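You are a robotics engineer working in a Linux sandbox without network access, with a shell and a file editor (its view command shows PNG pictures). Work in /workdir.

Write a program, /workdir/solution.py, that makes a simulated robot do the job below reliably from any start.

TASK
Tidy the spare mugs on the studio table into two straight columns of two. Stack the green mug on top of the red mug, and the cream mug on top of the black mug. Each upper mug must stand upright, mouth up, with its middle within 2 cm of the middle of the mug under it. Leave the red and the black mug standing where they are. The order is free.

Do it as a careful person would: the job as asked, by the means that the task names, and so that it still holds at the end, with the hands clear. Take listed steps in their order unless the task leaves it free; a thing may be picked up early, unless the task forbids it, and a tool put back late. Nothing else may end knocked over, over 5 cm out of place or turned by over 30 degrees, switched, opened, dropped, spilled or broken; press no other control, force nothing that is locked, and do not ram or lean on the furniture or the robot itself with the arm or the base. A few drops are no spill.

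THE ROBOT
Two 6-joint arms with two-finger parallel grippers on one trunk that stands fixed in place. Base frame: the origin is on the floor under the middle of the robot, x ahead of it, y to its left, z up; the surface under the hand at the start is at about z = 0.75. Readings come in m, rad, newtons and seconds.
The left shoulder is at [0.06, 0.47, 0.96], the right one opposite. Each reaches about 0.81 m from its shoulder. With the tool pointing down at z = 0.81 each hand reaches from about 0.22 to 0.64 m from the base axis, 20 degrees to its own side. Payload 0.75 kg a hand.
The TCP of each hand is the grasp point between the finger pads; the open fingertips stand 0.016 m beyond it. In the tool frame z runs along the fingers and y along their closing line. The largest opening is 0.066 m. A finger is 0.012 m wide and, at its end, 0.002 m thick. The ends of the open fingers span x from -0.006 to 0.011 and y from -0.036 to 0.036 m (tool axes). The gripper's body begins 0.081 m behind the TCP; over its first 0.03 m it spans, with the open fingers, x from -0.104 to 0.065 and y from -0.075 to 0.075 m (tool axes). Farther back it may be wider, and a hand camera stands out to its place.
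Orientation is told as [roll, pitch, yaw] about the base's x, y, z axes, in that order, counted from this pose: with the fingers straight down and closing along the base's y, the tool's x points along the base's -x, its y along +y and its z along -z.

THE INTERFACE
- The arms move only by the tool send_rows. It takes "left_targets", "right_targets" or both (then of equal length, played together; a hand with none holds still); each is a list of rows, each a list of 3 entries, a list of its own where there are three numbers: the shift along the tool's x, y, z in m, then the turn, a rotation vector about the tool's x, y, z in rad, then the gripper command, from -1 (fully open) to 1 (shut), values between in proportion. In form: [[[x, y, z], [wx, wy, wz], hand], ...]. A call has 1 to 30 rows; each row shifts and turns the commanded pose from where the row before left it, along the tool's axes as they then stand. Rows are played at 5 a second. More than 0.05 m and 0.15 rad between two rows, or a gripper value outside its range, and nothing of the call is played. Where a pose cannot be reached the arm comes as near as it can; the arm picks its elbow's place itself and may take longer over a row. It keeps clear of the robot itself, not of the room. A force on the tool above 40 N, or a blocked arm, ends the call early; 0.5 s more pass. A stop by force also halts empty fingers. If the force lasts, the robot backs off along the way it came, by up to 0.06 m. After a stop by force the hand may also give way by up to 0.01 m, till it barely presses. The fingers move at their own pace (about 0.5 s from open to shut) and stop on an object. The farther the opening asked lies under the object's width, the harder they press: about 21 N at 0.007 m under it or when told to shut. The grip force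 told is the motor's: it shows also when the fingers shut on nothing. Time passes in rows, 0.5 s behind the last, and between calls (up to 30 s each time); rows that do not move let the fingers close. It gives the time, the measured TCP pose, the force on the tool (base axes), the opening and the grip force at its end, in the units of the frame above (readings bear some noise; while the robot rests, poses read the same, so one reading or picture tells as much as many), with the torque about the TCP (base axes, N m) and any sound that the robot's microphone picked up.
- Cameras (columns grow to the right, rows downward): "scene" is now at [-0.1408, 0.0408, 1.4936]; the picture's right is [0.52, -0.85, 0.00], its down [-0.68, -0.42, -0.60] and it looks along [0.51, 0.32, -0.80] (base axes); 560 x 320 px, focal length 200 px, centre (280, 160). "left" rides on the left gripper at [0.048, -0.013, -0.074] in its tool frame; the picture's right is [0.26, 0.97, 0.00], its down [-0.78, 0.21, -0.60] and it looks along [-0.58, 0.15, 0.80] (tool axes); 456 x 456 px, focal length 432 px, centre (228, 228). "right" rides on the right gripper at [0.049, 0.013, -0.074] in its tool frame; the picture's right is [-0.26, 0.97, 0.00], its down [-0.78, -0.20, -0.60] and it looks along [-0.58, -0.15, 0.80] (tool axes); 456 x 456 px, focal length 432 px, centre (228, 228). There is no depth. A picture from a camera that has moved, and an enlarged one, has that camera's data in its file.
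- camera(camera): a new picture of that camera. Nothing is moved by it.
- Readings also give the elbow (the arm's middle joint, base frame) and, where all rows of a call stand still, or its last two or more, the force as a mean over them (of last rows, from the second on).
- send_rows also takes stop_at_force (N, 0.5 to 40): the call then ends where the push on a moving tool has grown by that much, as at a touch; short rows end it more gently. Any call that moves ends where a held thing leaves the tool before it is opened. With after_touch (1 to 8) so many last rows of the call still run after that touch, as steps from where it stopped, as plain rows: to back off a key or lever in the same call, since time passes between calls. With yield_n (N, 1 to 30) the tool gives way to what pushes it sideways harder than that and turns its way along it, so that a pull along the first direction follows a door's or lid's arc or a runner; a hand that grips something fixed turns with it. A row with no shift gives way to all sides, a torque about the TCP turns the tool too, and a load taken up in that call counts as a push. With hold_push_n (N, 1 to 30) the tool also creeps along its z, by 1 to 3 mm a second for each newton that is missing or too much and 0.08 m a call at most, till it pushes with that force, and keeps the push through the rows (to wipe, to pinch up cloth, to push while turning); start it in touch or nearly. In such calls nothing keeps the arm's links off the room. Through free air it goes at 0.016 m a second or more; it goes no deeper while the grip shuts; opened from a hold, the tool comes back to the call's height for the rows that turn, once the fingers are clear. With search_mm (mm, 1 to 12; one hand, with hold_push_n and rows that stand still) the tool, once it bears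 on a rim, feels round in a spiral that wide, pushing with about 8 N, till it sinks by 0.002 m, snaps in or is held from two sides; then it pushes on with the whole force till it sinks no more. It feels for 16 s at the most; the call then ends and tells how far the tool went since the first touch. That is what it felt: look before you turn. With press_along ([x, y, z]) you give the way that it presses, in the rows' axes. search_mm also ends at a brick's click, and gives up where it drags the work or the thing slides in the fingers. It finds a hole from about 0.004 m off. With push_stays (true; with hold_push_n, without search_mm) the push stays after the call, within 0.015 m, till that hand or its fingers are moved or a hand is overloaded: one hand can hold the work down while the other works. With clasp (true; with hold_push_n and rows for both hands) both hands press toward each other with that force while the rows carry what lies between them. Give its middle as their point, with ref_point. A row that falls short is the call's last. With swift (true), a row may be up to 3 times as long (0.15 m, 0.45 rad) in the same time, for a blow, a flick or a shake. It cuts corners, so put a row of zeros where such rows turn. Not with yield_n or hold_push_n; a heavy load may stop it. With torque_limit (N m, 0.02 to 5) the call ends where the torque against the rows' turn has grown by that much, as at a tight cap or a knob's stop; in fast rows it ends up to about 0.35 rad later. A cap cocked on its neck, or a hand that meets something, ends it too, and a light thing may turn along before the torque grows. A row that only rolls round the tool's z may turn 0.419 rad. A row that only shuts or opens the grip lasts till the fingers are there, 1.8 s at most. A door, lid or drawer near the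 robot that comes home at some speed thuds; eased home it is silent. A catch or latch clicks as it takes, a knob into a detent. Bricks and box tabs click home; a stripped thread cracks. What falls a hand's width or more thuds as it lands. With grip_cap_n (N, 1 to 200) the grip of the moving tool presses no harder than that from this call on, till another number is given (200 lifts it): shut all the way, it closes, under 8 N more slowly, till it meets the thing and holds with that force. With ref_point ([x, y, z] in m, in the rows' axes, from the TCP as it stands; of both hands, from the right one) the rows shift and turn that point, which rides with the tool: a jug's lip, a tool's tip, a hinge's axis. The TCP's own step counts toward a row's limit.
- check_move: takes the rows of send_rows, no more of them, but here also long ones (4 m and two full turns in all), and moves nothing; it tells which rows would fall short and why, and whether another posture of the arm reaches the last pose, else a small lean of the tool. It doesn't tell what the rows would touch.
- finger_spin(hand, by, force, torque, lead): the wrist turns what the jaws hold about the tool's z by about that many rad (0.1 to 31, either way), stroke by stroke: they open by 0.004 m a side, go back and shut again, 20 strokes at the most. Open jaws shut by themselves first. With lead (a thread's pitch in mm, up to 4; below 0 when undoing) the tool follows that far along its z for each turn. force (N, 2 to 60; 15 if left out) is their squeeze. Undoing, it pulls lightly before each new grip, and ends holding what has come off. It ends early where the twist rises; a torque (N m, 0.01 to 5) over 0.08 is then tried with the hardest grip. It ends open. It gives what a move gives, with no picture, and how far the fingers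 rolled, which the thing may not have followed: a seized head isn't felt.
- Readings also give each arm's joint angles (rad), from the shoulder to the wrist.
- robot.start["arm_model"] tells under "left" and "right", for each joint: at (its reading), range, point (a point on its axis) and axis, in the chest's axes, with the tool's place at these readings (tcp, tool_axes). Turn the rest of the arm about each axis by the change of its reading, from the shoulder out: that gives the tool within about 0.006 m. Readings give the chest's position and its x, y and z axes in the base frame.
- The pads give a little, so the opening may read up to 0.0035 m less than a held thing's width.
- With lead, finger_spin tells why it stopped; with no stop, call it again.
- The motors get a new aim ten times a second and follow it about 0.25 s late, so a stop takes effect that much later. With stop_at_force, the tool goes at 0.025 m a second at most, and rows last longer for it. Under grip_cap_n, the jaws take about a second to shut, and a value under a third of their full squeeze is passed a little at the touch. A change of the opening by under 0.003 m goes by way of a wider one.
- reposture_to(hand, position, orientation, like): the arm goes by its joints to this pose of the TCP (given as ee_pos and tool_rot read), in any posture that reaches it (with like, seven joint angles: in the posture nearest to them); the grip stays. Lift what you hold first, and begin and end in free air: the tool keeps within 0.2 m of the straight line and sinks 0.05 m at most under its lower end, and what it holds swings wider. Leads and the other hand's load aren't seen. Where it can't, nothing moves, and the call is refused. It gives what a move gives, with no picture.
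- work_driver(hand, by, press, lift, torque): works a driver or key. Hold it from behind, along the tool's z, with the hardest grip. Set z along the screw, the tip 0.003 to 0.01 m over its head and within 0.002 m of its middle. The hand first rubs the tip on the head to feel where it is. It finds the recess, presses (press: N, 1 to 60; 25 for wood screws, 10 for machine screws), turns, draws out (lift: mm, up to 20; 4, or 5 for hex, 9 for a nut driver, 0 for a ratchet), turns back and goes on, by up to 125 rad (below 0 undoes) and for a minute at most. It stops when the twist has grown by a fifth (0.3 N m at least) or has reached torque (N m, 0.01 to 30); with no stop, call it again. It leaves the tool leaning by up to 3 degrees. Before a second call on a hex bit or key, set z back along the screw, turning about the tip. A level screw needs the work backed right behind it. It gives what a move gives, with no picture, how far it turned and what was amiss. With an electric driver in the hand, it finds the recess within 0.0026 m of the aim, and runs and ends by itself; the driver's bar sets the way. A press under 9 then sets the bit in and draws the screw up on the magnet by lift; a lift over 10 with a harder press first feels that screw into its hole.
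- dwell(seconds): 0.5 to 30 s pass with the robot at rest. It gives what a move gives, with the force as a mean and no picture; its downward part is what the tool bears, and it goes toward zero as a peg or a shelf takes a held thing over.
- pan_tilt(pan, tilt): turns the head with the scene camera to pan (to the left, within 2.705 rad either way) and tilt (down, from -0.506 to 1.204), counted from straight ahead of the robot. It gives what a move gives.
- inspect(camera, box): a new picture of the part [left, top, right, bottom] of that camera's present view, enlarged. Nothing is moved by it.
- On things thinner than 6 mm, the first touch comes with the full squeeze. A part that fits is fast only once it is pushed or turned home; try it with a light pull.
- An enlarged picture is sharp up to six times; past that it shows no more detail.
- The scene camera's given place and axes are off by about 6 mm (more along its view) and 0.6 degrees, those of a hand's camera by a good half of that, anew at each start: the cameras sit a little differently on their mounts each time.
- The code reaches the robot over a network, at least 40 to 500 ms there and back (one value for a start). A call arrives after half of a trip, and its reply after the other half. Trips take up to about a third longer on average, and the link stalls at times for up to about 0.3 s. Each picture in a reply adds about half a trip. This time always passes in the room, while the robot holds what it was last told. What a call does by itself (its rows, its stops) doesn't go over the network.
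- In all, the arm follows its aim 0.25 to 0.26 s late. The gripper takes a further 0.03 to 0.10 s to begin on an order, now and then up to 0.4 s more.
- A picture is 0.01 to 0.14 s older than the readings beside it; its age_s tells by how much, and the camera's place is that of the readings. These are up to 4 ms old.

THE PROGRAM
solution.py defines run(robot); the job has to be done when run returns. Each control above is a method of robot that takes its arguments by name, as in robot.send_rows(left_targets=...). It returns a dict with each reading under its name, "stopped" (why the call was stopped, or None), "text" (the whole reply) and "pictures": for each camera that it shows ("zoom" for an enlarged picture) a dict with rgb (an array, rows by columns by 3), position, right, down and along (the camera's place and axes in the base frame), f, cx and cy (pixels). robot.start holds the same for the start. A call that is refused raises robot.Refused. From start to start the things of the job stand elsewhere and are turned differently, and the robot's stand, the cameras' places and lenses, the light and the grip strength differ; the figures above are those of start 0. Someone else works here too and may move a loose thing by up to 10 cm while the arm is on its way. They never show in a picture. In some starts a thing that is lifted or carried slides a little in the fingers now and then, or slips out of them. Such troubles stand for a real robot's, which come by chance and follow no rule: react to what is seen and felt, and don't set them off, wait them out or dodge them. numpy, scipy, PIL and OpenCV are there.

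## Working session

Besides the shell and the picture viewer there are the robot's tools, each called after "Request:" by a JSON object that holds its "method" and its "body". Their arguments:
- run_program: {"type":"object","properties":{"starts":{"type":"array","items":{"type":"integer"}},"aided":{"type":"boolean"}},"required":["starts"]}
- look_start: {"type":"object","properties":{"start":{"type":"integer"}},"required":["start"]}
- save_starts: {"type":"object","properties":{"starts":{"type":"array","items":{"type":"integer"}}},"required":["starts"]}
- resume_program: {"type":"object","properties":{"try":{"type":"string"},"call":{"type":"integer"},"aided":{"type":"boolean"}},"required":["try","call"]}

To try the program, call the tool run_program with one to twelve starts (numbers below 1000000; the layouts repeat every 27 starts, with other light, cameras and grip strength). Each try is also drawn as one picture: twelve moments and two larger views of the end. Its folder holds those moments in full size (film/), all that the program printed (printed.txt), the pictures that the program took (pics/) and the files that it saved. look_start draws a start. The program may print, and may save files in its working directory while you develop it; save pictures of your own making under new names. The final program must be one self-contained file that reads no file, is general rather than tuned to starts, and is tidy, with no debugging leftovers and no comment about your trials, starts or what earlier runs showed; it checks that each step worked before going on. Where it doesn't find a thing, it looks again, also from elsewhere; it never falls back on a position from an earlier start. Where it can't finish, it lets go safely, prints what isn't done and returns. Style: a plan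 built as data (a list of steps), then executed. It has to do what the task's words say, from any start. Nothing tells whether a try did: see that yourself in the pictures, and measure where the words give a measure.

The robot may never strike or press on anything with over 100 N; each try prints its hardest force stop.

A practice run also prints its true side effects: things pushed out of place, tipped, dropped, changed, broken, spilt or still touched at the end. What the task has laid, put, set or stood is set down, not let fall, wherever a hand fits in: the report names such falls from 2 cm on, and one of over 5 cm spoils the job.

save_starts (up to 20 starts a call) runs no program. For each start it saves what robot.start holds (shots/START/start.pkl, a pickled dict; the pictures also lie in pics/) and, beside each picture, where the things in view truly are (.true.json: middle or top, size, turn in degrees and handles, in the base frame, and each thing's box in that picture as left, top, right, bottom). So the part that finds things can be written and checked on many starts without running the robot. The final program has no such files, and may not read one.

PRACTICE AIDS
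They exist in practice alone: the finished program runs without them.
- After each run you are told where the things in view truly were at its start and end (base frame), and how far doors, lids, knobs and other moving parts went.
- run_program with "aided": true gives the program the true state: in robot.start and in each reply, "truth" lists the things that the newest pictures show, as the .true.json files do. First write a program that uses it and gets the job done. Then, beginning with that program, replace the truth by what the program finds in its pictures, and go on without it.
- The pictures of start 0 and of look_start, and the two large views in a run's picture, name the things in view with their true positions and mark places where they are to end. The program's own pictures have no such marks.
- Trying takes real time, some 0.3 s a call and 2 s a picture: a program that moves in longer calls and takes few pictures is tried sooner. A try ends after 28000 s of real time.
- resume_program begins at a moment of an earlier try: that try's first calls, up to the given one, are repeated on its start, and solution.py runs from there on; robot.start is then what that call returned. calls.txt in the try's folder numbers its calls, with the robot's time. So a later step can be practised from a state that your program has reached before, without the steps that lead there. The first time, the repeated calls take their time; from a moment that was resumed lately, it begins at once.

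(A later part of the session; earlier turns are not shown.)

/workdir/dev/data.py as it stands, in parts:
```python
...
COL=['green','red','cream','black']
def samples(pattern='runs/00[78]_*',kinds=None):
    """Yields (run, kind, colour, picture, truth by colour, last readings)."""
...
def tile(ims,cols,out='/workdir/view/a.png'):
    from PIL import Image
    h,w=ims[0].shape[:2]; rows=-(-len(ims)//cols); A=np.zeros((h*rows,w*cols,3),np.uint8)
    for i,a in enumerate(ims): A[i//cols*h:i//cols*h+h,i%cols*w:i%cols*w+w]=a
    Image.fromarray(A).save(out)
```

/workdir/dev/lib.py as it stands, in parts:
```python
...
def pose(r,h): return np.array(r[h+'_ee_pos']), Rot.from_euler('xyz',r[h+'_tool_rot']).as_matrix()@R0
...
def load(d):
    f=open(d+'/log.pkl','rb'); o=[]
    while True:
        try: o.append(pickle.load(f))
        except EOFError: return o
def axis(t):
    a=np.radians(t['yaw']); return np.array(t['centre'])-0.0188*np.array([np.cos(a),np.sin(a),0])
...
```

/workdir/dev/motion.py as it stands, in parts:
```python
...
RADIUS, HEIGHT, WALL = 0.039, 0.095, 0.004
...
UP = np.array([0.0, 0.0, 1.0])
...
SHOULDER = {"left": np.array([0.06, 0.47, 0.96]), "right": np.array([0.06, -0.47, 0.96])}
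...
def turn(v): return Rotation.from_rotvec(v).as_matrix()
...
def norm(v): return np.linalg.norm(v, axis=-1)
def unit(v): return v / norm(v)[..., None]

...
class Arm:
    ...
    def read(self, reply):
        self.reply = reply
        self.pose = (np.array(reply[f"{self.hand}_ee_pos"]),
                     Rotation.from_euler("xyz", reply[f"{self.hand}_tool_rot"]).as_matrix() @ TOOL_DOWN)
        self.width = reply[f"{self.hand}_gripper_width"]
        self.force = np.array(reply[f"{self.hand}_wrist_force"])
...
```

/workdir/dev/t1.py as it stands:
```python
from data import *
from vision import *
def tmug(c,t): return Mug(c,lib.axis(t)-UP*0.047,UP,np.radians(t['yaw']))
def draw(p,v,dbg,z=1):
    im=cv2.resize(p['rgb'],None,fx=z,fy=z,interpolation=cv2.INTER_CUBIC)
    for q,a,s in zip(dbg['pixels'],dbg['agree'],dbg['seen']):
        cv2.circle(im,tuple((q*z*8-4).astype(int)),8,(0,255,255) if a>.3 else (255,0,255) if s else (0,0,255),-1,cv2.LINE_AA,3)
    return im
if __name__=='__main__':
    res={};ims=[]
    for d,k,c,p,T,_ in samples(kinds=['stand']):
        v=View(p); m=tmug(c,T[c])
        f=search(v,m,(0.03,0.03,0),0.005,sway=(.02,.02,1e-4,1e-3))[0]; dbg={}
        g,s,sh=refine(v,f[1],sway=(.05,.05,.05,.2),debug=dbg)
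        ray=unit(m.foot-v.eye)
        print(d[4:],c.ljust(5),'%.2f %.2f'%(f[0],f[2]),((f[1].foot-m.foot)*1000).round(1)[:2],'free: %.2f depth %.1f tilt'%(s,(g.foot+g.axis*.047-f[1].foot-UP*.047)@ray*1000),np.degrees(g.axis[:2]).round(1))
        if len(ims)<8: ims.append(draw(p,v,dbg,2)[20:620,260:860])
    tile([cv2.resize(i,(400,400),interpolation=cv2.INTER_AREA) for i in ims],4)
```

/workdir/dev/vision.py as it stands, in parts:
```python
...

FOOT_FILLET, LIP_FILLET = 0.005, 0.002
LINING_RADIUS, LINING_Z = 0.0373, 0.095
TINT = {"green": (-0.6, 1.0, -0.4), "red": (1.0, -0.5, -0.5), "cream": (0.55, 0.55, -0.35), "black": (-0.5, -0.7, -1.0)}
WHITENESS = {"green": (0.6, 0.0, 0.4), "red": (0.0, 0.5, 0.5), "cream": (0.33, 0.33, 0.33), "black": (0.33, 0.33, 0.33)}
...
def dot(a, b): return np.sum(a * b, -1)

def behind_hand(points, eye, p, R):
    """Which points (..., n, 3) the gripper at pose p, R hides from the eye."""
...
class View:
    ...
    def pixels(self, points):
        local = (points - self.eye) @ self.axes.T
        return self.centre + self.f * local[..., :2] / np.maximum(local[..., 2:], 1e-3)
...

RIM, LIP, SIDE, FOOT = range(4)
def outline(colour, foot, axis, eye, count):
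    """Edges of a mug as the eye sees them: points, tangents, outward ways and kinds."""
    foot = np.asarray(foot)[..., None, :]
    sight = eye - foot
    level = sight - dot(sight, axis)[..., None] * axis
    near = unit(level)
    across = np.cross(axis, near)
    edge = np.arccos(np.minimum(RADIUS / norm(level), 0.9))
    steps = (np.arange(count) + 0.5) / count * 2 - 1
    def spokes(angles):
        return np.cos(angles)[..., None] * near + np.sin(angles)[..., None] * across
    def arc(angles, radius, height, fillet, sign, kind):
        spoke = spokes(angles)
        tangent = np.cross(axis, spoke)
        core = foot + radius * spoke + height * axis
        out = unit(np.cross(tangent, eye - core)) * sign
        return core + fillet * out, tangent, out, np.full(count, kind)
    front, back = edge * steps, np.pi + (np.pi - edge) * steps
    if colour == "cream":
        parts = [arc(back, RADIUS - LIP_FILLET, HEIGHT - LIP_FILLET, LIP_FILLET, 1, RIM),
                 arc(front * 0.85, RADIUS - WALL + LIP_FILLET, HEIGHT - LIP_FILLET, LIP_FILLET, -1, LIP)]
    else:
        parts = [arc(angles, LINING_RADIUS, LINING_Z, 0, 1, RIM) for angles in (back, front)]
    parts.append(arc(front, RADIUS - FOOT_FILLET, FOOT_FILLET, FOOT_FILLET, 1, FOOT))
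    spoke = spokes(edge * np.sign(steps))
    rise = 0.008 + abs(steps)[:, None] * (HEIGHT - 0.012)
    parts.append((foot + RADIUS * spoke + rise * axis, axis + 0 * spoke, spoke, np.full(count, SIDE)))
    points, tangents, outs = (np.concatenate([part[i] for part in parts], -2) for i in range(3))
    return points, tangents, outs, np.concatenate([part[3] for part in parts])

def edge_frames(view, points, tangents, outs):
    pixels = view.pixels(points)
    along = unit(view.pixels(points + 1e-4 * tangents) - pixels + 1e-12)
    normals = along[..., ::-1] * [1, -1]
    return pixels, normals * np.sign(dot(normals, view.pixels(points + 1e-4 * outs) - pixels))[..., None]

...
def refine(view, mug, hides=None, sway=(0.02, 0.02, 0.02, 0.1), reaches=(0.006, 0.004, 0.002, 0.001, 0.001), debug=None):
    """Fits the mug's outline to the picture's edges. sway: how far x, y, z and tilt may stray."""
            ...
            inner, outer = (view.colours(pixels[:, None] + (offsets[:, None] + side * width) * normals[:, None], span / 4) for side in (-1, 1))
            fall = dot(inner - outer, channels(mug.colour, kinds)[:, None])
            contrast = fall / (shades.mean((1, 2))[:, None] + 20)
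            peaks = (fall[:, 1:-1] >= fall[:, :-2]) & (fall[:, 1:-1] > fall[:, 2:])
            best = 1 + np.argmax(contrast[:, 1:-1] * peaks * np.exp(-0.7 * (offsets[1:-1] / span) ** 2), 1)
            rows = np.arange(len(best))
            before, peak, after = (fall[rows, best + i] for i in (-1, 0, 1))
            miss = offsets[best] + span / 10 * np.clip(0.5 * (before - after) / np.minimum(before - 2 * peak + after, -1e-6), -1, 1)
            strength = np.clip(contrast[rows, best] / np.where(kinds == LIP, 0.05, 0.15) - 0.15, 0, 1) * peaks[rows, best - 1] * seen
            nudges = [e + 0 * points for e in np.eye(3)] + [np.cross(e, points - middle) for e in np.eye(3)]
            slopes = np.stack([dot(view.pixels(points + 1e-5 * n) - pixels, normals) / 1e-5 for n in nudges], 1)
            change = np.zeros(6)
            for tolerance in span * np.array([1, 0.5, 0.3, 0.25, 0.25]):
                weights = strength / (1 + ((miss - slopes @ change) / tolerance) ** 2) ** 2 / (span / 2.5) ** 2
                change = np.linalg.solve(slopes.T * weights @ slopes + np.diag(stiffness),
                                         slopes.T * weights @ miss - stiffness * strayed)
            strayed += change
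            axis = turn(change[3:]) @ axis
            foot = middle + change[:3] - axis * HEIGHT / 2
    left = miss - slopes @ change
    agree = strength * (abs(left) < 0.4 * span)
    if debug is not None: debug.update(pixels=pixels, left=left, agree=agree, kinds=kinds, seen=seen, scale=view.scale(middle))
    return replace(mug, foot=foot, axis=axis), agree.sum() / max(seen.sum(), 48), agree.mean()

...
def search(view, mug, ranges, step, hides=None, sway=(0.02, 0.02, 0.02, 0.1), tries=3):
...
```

View /workdir/view/a.png

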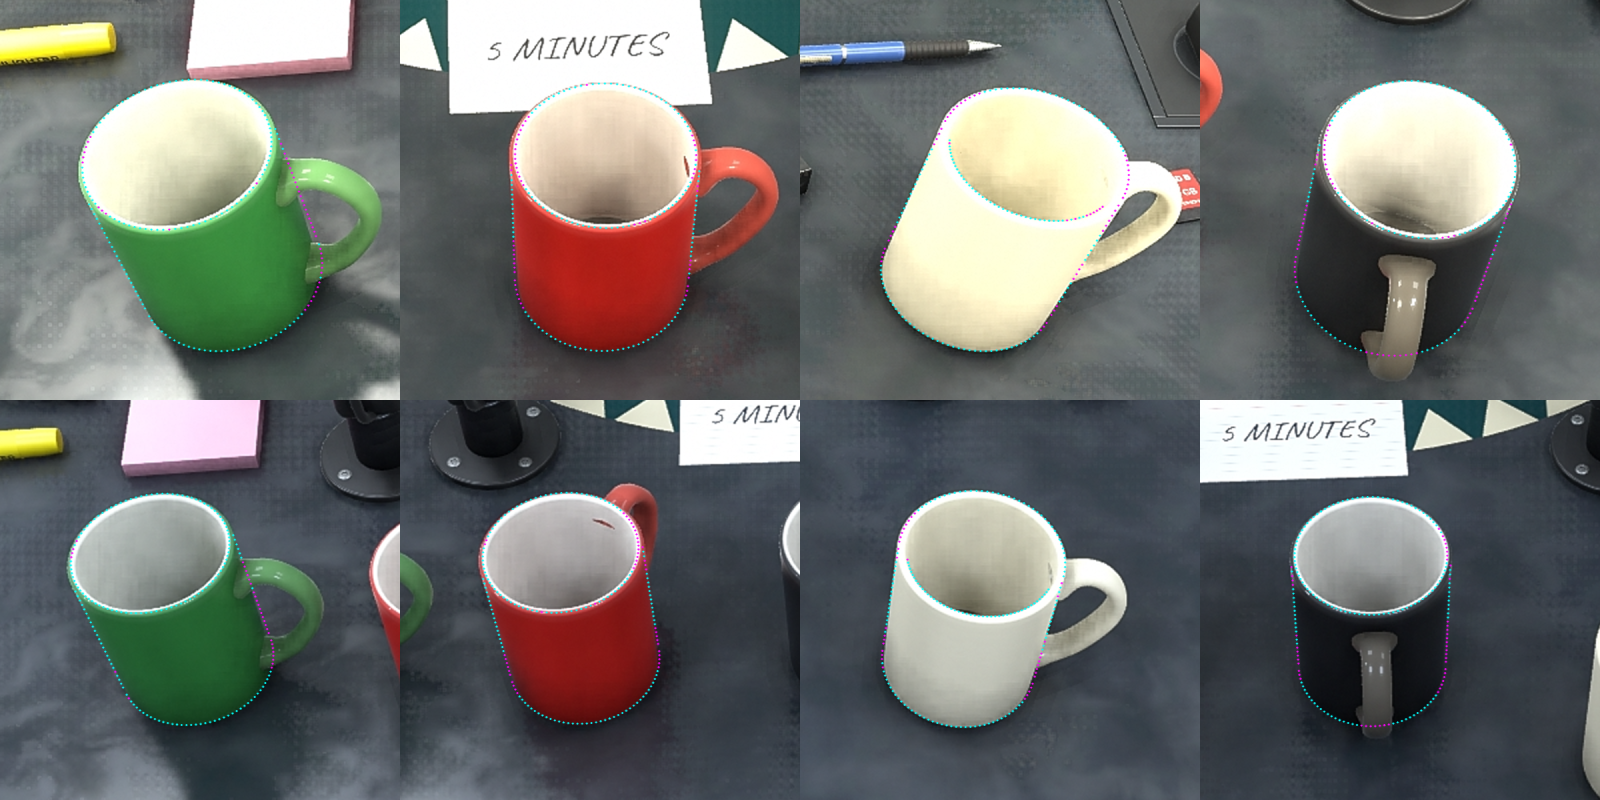

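```bash
cd /workdir/dev; cat > t2.py <<'EOF'
from data import *
from vision import *
from t1 import tmug
import pickle
S=[]
for d,k,c,p,T,_ in samples(kinds=['stand']):
    v=View(p); m=tmug(c,T[c])
    f=search(v,m,(0.03,0.03,0),0.005,sway=(.02,.02,1e-4,1e-3))[0]
    g,s,sh=refine(v,f[1],sway=(.05,.05,.05,.2))
    S.append((d,c,p,m,g))
pickle.dump(S,open('stand.pkl','wb'))
res={}
for d,c,p,m,g in S:
    v=View(p); dbg={}
    g2,s,sh=refine(v,replace(g,foot=g.foot+g.axis*.047-UP*.047,axis=UP),sway=(.05,.05,.05,1e-4),reaches=(.003,.002,.002),debug=dbg)
    res.setdefault(c,[]).append(dbg['left']/dbg['scale']*1000)
for c in COL:
    r=np.median(res[c],0).reshape(4,48)
    print(c)
    for i in range(4): print('  ',r[i].reshape(16,3).mean(1).round(2))
ims=[]
for d,c,p,m,g in S[4:8]:
    v=View(p); u=v.pixels(g.foot+g.axis*.047).astype(int)
    ims.append(cv2.resize(p['rgb'][u[1]-100:u[1]+100,u[0]-80:u[0]+80],None,fx=5,fy=5,interpolation=cv2.INTER_CUBIC))
tile(ims[::2],2)
EOF
python3 t2.py
```

```text
green
   [ 0.45  0.18  0.05  0.01 -0.07 -0.1  -0.08 -0.09 -0.09 -0.11 -0.01  0.07  0.22  0.41  0.53  0.64]
   [ 0.82  1.12  1.01  1.15  0.48 -1.53 -1.47 -1.81 -1.64 -1.63 -1.58 -1.53 -0.6   1.31  1.18  0.86]
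   [-0.91 -0.7  -0.35 -0.12 -0.03  0.02  0.06  0.07  0.08  0.06 -0.01 -0.12 -0.27 -0.68 -1.3  -1.28]
   [ 0.56  0.08  0.19 -0.02 -0.2  -0.39 -0.57 -0.78 -1.14 -0.88 -0.83 -0.45 -1.74 -1.29  0.06  0.59]
red
   [ 1.06  1.03  0.76  0.35  0.07  0.04 -0.04 -0.15 -0.22 -0.19 -0.06  0.02  0.18  0.32  0.44  0.54]
   [ 0.65  0.75  0.55  0.53  0.45 -0.58 -0.86 -1.29 -1.49 -1.65 -1.61 -1.56  0.07  1.59  1.41  1.3 ]
   [-1.02 -0.9  -0.47 -0.25 -0.07 -0.09 -0.04  0.03  0.07  0.09  0.03 -0.03 -0.11 -0.34 -0.6  -0.85]
   [ 0.54  0.14  0.14 -0.07 -0.3  -0.43 -0.6  -0.79 -0.64 -0.41 -0.13  0.18  0.4   0.64  0.48  1.2 ]
cream
   [ 1.07  0.53  0.46  0.32  0.06 -0.05 -0.14 -0.15 -0.1   0.02  0.12  0.19  0.28  0.43  0.61  0.76]
   [-0.92 -0.94 -0.95 -0.75 -0.79 -0.79 -0.8  -0.78 -0.86 -0.96 -1.04 -1.17 -1.07 -0.98 -1.3  -1.22]
   [-1.1  -0.79 -0.58 -0.35 -0.2  -0.07 -0.03 -0.03  0.02  0.08  0.03  0.02 -0.04 -0.16 -0.39 -0.61]
   [ 0.74  0.5   0.22  0.01 -0.23 -0.45 -0.67 -0.92 -0.4  -0.18  0.03  0.25  0.53  0.77  1.04  1.32]
black
   [ 1.04  0.73  0.51  0.26  0.13  0.01 -0.02 -0.1  -0.12 -0.07 -0.05  0.03  0.14  0.35  0.47  0.69]
   [ 0.86  1.04  1.02  1.06  0.85  0.89 -1.12 -1.27 -1.58 -1.39 -1.4  -0.02  1.11  1.29  1.33  1.21]
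   [-1.01 -0.64 -0.27 -0.2  -0.1   0.06  0.14  0.13  0.1   0.05  0.02 -0.03 -0.16 -0.41 -0.66 -0.95]
   [-0.92 -0.77  0.05 -0.18 -0.4  -0.61 -0.73 -0.93 -1.04 -0.82 -0.68 -0.34 -0.11 -0.23 -0.66 -1.31]
```

View /workdir/view/a.png

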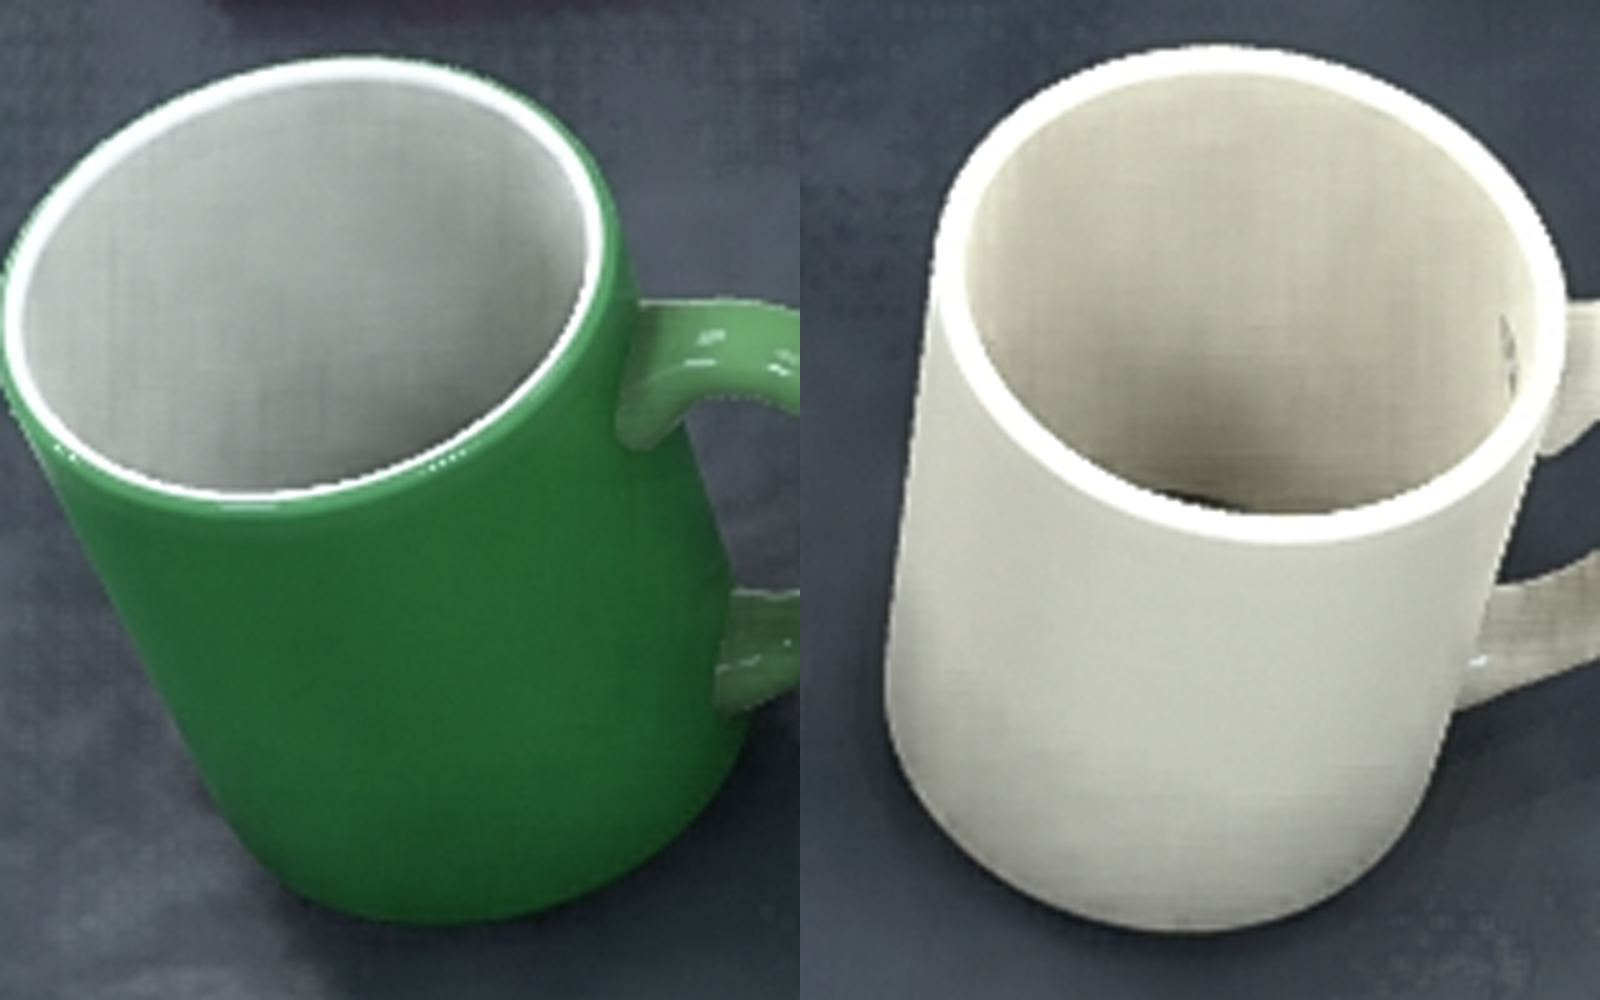

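```bash
cd /workdir/dev; python3 - <<'EOF'
import re
s=open('vision.py').read()
a=s.index('RIM, LIP, SIDE, FOOT = range(4)'); b=s.index('def edge_frames')
new='''RIM, LIP, SIDE, FOOT = range(4)
# Circles (radius, height) that bound the mug's mouth at its far and its near side.
MOUTH = {"lined": [[0.0380, 0.0945], [0.0370, 0.0965]], "plain": [[0.0390, 0.0945], [0.0355, 0.0950]]}
FOOT_RING = [0.0335, 0.004]
WALL_RADII = [0.0372, 0.0390]
def outline(colour, foot, axis, eye, count):
    """Edges of a mug as the eye sees them: points, tangents, outward ways and kinds."""
    foot = np.asarray(foot)[..., None, :]
    sight = eye - foot
    level = sight - dot(sight, axis)[..., None] * axis
    near = unit(level)
    across = np.cross(axis, near)
    edge = np.arccos(np.minimum((WALL_RADII[0] + (WALL_RADII[1] - WALL_RADII[0]) * dot(sight, axis) / HEIGHT) / norm(level), 0.9))
    steps = (np.arange(count) + 0.5) / count * 2 - 1
    def spokes(angles):
        return np.cos(angles)[..., None] * near + np.sin(angles)[..., None] * across
    def arc(angles, radius, height, kind, fillet=0.0):
        spoke = spokes(angles)
        tangent = np.cross(axis, spoke)
        core = foot + radius * spoke + height * axis
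        out = unit(np.cross(tangent, eye - core)) * (-1 if kind == LIP else 1)
        return core + fillet * out, tangent, out, np.full(count, kind)
    front, back = edge * steps, np.pi + (np.pi - edge) * steps
    far_rim, near_rim = MOUTH["plain" if colour == "cream" else "lined"]
    parts = [arc(back, *far_rim, RIM), arc(front * 0.9, *near_rim, LIP if colour == "cream" else RIM),
             arc(front, *FOOT_RING, FOOT, FOOT_FILLET)]
    spoke = spokes(edge * np.sign(steps))
    rise = 0.1 + 0.8 * abs(steps)[:, None]
    parts.append((foot + np.interp(rise, (0, 1), WALL_RADII) * spoke + rise * HEIGHT * axis, axis + 0 * spoke, spoke, np.full(count, SIDE)))
    points, tangents, outs = (np.concatenate([part[i] for part in parts], -2) for i in range(3))
    return points, tangents, outs, np.concatenate([part[3] for part in parts])

'''
s=s[:a]+new+s[b:]
s=s.replace('FOOT_FILLET, LIP_FILLET = 0.005, 0.002\nLINING_RADIUS, LINING_Z = 0.0373, 0.095\n','FOOT_FILLET = 0.004\n')
s=s.replace("debug.update(pixels=pixels,","debug.update(found=pixels+miss[:,None]*normals, normals=normals, strength=strength, pixels=pixels,")
open('vision.py','w').write(s)
EOF
cat > calib.py <<'EOF'
from data import *
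import vision
from vision import *
import pickle
from scipy.optimize import least_squares
S=pickle.load(open('stand.pkl','rb'))
runs=sorted({s[0] for s in S})
def getP(): return np.r_[np.ravel(MOUTH['lined']),np.ravel(MOUTH['plain']),FOOT_RING,WALL_RADII]
def setP(P):
    MOUTH['lined']=P[0:4].reshape(2,2).tolist(); MOUTH['plain']=P[4:8].reshape(2,2).tolist(); FOOT_RING[:]=P[8:10]; WALL_RADII[:]=P[10:12]
V=[View(s[2]) for s in S]; G=[s[4] for s in S]
P0=getP(); x=np.r_[P0*1000,np.zeros(len(runs)*6),np.zeros(len(S)*2)]
def poses(x):
    out=[]
    for i,(d,c,p,m,g) in enumerate(S):
        e=x[12+runs.index(d)*6:][:6]; Rm=turn(np.radians(e[3:])); o=x[12+len(runs)*6+2*i:][:2]/1000
        out.append((V[i].eye+Rm@(np.r_[m.foot[:2]+o,0.75]-V[i].eye)+e[:3]/1000,Rm@UP))
    return out
from scipy.sparse import lil_matrix
for it in range(3):
    D=[]
    for i,v in enumerate(V):
        dbg={}; G[i],s,sh=refine(v,G[i],sway=(.05,.05,.05,.2),reaches=(.003,.002,.0015),debug=dbg); D.append(dbg)
    def res(x):
        setP(x[:12]/1000); r=[]
        for (foot,ax),s,v,dbg in zip(poses(x),S,V,D):
            pts=outline(s[1],foot,ax,v.eye,48)[0]
            r.append(dot(dbg['found']-v.pixels(pts),dbg['normals'])*np.sqrt(dbg['strength'])/0.5)
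        r.append((x[:12]-P0*1000)/3); r.append(x[12:12+len(runs)*6]/np.tile([6,6,6,.5,.5,.5],len(runs))); r.append(x[12+len(runs)*6:]/0.4)
        return np.concatenate(r)
    J=lil_matrix((len(S)*192+len(x),len(x)),dtype=int)
    for i,s in enumerate(S):
        J[i*192:(i+1)*192,:12]=1; k=12+runs.index(s[0])*6; J[i*192:(i+1)*192,k:k+6]=1; k=12+len(runs)*6+2*i; J[i*192:(i+1)*192,k:k+2]=1
    for j in range(len(x)): J[len(S)*192+j,j]=1
    for k in range(12):
        r=res(x); from scipy.optimize._numdiff import approx_derivative,group_columns
        if k==0: gr=group_columns(J)
        A=approx_derivative(res,x,method='2-point',abs_step=1e-4,sparsity=(J,gr)).tocsr()
        w=1/(1+r**2) if k>2 or it else 1/(1+abs(r)); w[len(S)*192:]=1
        H=(A.T@A.multiply(w[:,None])).toarray(); x=x-np.linalg.solve(H,A.T@(w*r))
    r=res(x); print(x[:12].round(2), np.median(abs(r[:len(S)*192]))*0.5)
    G=[replace(g,foot=f,axis=a) for g,(f,a) in zip(G,poses(x))]
E=x[12:12+len(runs)*6].reshape(-1,6); print(E.round(2)); print(E.mean(0),E.std(0))
R=r[:len(S)*192].reshape(len(S),192)*.5
for j,c in enumerate(COL):
    print(c); 
    for a in np.median(R[j::4],0).reshape(4,16,3).mean(2): print('  ',a.round(2))
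out={}
for (f,a),s,v,g in zip(poses(x),S,V,G):
    g2,su,sh=refine(v,g,sway=(.05,.05,.05,.2),reaches=(.003,.002,.0015))
    out.setdefault(s[1],[]).append([(g2.foot-f)@unit(f-v.eye)*1000,*np.degrees(g2.axis-a)[:2],su])
for c in COL: print(c,np.mean(out[c],0).round(2),np.std(out[c],0).round(2))
EOF
time python3 calib.py
```

```text
[38.17 93.99 38.13 92.85 40.07 92.25 36.28 92.94 33.99  2.8  37.91 39.94] 0.18417362458743422
[38.19 95.59 38.13 94.48 40.1  93.82 36.28 94.56 33.99  4.43 37.93 39.97] 0.18637341815664685
[38.19 95.56 38.13 94.46 40.1  93.8  36.28 94.54 33.99  4.41 37.89 39.96] 0.18312594566653173
[[  2.03  -5.26  -1.2    0.28   0.61   0.05]
 [  4.96   1.34  -6.42   0.7    0.37   0.44]
 [ -7.02   3.61   4.35  -0.14  -0.24   0.11]
 [  5.37   1.26  -6.     0.34   0.44  -0.23]
 [  2.15   2.93  -6.73  -0.04   0.19   0.21]
 [ -2.46  -4.39   2.91  -0.04  -0.45   0.21]
 [ -1.18   0.21   4.24  -0.16   0.07   0.06]
 [  5.33  -0.82 -10.68   0.01  -0.8   -0.5 ]
 [  0.15   0.09   1.84   0.08   0.66  -0.3 ]
 [  1.36   0.05  -4.65   0.43  -0.15   0.2 ]
 [ -6.14   1.86   7.68   0.26   0.41  -0.54]
 [ -2.39   1.84   1.13   0.42   0.2   -0.85]
 [ -0.49   1.62   5.58   0.05  -0.62   0.25]
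 [ -1.32  -1.77   4.79  -0.16   0.03  -0.36]
 [ -4.01  -0.14  -1.33  -0.04   0.1    0.07]]
[-0.2445  0.1616 -0.2992  0.1318  0.0548 -0.0783] [3.7398 2.3787 5.3105 0.2499 0.4203 0.3501]
green
   [-0.2  -0.32 -0.28 -0.1   0.08  0.06  0.21  0.24  0.22  0.2   0.16  0.15  0.18  0.01 -0.11 -0.17]
   [-0.12 -0.12 -0.08  0.01  0.2   0.3   0.25  0.22  0.22  0.12  0.12  0.2   0.16 -0.02 -0.04  0.03]
   [-0.24 -0.2   0.03  0.02 -0.01 -0.05 -0.1  -0.02 -0.02  0.05  0.    0.05  0.03 -0.01  0.    0.  ]
   [-0.71 -0.15 -0.18 -0.08 -0.03 -0.07 -0.04 -0.06 -0.26 -0.25 -0.31 -0.05  0.    0.   -0.16 -0.71]
red
   [ 0.3   0.26  0.14 -0.06 -0.16 -0.17 -0.11 -0.2  -0.21 -0.14 -0.03  0.06  0.13  0.23  0.18  0.25]
   [ 0.22  0.03  0.   -0.05  0.02  0.03 -0.19 -0.16 -0.13  0.03 -0.09 -0.13 -0.05 -0.    0.09  0.16]
   [-0.1  -0.06  0.    0.02  0.01  0.   -0.04 -0.07  0.04  0.04  0.02 -0.03  0.09  0.06  0.01 -0.04]
   [-0.24  0.13  0.16  0.13  0.16  0.08  0.05  0.04  0.07  0.02  0.11  0.03  0.18  0.19  0.21 -0.37]
cream
   [ 0.05 -0.11 -0.24 -0.24 -0.22 -0.21 -0.16 -0.07  0.06  0.22  0.25  0.22  0.24  0.13  0.09  0.02]
   [ 0.25  0.15  0.12  0.13  0.16  0.16  0.13  0.14 -0.01 -0.06 -0.14 -0.31 -0.27 -0.29 -0.21 -0.02]
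   [ 0.11  0.08  0.05 -0.02 -0.03 -0.06 -0.07 -0.14 -0.19 -0.01 -0.04  0.01  0.08  0.04  0.04  0.08]
   [0.38 0.28 0.27 0.29 0.25 0.23 0.22 0.17 0.31 0.38 0.35 0.19 0.28 0.35 0.47 0.55]
black
   [ 0.08  0.02 -0.04 -0.13 -0.25 -0.24 -0.1  -0.09 -0.14 -0.09 -0.15 -0.12 -0.04  0.    0.03  0.17]
   [ 0.07  0.04 -0.09 -0.19 -0.22 -0.19 -0.26 -0.23 -0.19 -0.14  0.08  0.04 -0.14 -0.06 -0.01  0.05]
   [-0.13  0.02 -0.01 -0.    0.    0.05  0.04  0.11  0.04  0.02  0.    0.05  0.03 -0.01 -0.03 -0.02]
   [-1.58 -0.04 -0.35 -0.24 -0.29 -0.21 -0.19 -0.29 -0.31 -0.37 -0.44 -0.34 -0.34 -0.4  -0.54 -1.7 ]
green [-0.01 -0.09 -0.06  0.88] [0.83 0.09 0.09 0.03]
red [-0.21  0.03  0.    0.91] [1.14 0.1  0.06 0.05]
cream [-1.21 -0.05 -0.02  0.92] [0.59 0.16 0.05 0.07]
black [ 1.04  0.15 -0.07  0.86] [0.86 0.13 0.12 0.08]
real	0m21.054s
user	0m20.577s
sys	0m0.627s
```

```bash
cd /workdir/dev; python3 - <<'EOF'
s=open('vision.py').read()
s=s.replace('[[0.0380, 0.0945], [0.0370, 0.0965]], "plain": [[0.0390, 0.0945], [0.0355, 0.0950]]','[[0.0382, 0.0951], [0.0381, 0.0940]], "plain": [[0.0401, 0.0933], [0.0363, 0.0941]]')
s=s.replace('FOOT_RING = [0.0335, 0.004]','FOOT_RING = [0.0340, 0.004]').replace('WALL_RADII = [0.0372, 0.0390]','WALL_RADII = [0.0379, 0.0400]')
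open('vision.py','w').write(s)
EOF
cat > t3.py <<'EOF'
from data import *
from vision import *
from t1 import tmug, draw
import pickle
def hand_of(last,P):
    h=min(SHOULDER,key=lambda h:norm(lib.pose(last,h)[0]-P)); return lib.pose(last,h)
stand={}; ims=[]
kind=sys.argv[1]; lo=int(sys.argv[2]); n=0
for d,k,c,p,T,last in samples(kinds=['stand',kind]):
    v=View(p); m=tmug(c,T[c])
    if k=='stand':
        f=search(v,m,(0.03,0.03,0),0.005,sway=(.02,.02,.02,.02))[0][1]
        stand[d,c]=(f,m); continue
    l={'green':'red','cream':'black'}[c]; L,Lt=stand[d,l]
    off=L.foot-Lt.foot
    hp,hR=hand_of(last,m.foot); hp=hp+off
    hides=lambda P:behind_hand(P,v.eye,hp,hR)
    g=replace(m,foot=m.foot+off+np.random.uniform(-.008,.008,3)); dbg={}
    f=search(v,g,(0.016,0.016,0.0),0.004,hides,sway=(.02,.02,.02,.15))[0][1]
    f,s,sh=refine(v,f,hides,sway=(.02,.02,.02,.15),reaches=(.003,.002,.0015),debug=dbg)
    cen=f.foot+f.axis*.047; e=(cen-L.foot)-(lib.axis(T[c])-tmug(l,T[l]).foot)
    print(d[4:].ljust(8),c.ljust(5),'sup %.2f share %.2f'%(s,sh),'err',(e*1000).round(1),'tilt %.1f true %d'%(np.degrees(np.arccos(f.axis[2])),T[c]['tilt']),'seat',((f.foot-L.foot-UP*HEIGHT)*1000).round(1))
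    if lo<=n<lo+12: ims.append(draw(p,v,dbg,1)[:,80:480])
    n+=1
tile(ims,4)
EOF
python3 t3.py hover 0
```

```text
start21  green sup 0.91 share 0.56 err [ 5.1 -1.4 -4.2] tilt 0.5 true 1 seat [5.7 2.6 4.8]
start21  cream sup 0.91 share 0.78 err [ 0.6 -0.3  0.5] tilt 1.9 true 2 seat [ 4.3  8.2 14.5]
start24  green sup 0.99 share 0.80 err [ 1.5 -2.   2.2] tilt 8.7 true 8 seat [-10.8  -3.8  -1.3]
start24  cream sup 0.44 share 0.25 err [-20.8  -5.    7.8] tilt 2.2 true 12 seat [-12.  -12.2  11.8]
start7   green sup 0.86 share 0.71 err [-0.7  0.3  1. ] tilt 2.4 true 2 seat [ 7.9  9.5 10. ]
start7   cream sup 1.00 share 0.29 err [-1.1  0.3  1.1] tilt 3.4 true 3 seat [-5.6 -7.5 12.1]
start1   green sup 0.86 share 0.69 err [ 1.7 -0.2 -0.9] tilt 2.0 true 2 seat [ 3.3  6.6 19.1]
start1   cream sup 0.96 share 0.83 err [-0.6 -0.   4.5] tilt 8.0 true 8 seat [  0.5 -17.   31. ]
start13  green sup 0.87 share 0.70 err [-0.5  0.2  0.2] tilt 3.9 true 4 seat [-0.7  7.8 23.3]
start13  cream sup 1.00 share 0.41 err [-0.  -0.3  1. ] tilt 0.8 true 1 seat [ 4.7 -6.3 20. ]
start14  green sup 0.87 share 0.45 err [ 0.   0.1 -1.7] tilt 1.0 true 1 seat [ 5.2  9.5 20.3]
start14  cream sup 0.86 share 0.69 err [-0.8 -0.1 -1.1] tilt 2.2 true 2 seat [ 2.5  6.1 16.9]
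start18  green sup 0.91 share 0.47 err [-0.9  0.6  3.4] tilt 3.6 true 3 seat [ 8.6  0.1 24.5]
start18  cream sup 0.87 share 0.62 err [-1.5  1.7  2.4] tilt 2.9 true 3 seat [-2.6  6.1 23.5]
start19  green sup 0.88 share 0.71 err [-0.4  0.5 -2.6] tilt 2.7 true 3 seat [ -5.3 -11.5  20.4]
start19  cream sup 0.70 share 0.37 err [-4.9  1.   2.5] tilt 1.9 true 1 seat [-3.3  1.5 21.6]
start20  green sup 0.72 share 0.61 err [ 1.4 -0.6  2.6] tilt 3.3 true 4 seat [ 8.  -0.1 23.7]
start20  cream sup 0.85 share 0.70 err [-1.   0.6  3.8] tilt 2.0 true 2 seat [ 7.2  1.  23.8]
start22  green sup 0.86 share 0.71 err [ 0.3 -2.3 -0.5] tilt 1.4 true 2 seat [ 1.1 -0.  19.5]
start23  green sup 0.88 share 0.70 err [ 1.2 -0.4  0.5] tilt 1.6 true 2 seat [ 2.3  0.9 18.6]
start23  cream sup 0.91 share 0.71 err [-0.4 -0.8  2.2] tilt 3.3 true 3 seat [-4.6  0.2 21.2]
start4   green sup 0.98 share 0.77 err [ 3.9  0.4 -1.7] tilt 10.9 true 11 seat [-15.1 -21.2  28.1]
start4   cream sup 0.91 share 0.57 err [-1.5 -1.   4.5] tilt 4.9 true 5 seat [12.5 -2.4 27.7]
start5   green sup 0.97 share 0.54 err [-0.8  0.5 -2.1] tilt 0.8 true 1 seat [ 3.1  4.5 16.9]
start5   cream sup 0.89 share 0.61 err [-4.4  0.1  4.1] tilt 5.9 true 5 seat [ 2.8 -6.2 28.3]
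start6   green sup 0.65 share 0.50 err [0.7 0.4 1.8] tilt 4.8 true 5 seat [ 8.1 15.9 24.9]
start6   cream sup 0.95 share 0.75 err [-2.6  1.4  4.1] tilt 2.9 true 4 seat [-2.8 -8.9 27.2]
start8   green sup 0.87 share 0.56 err [ 2.3  1.5 -4.2] tilt 3.9 true 4 seat [-0.6  1.8 18.9]
start8   cream sup 0.85 share 0.47 err [-3.9  0.8  4.8] tilt 1.6 true 1 seat [-4.2  1.  22.8]
```

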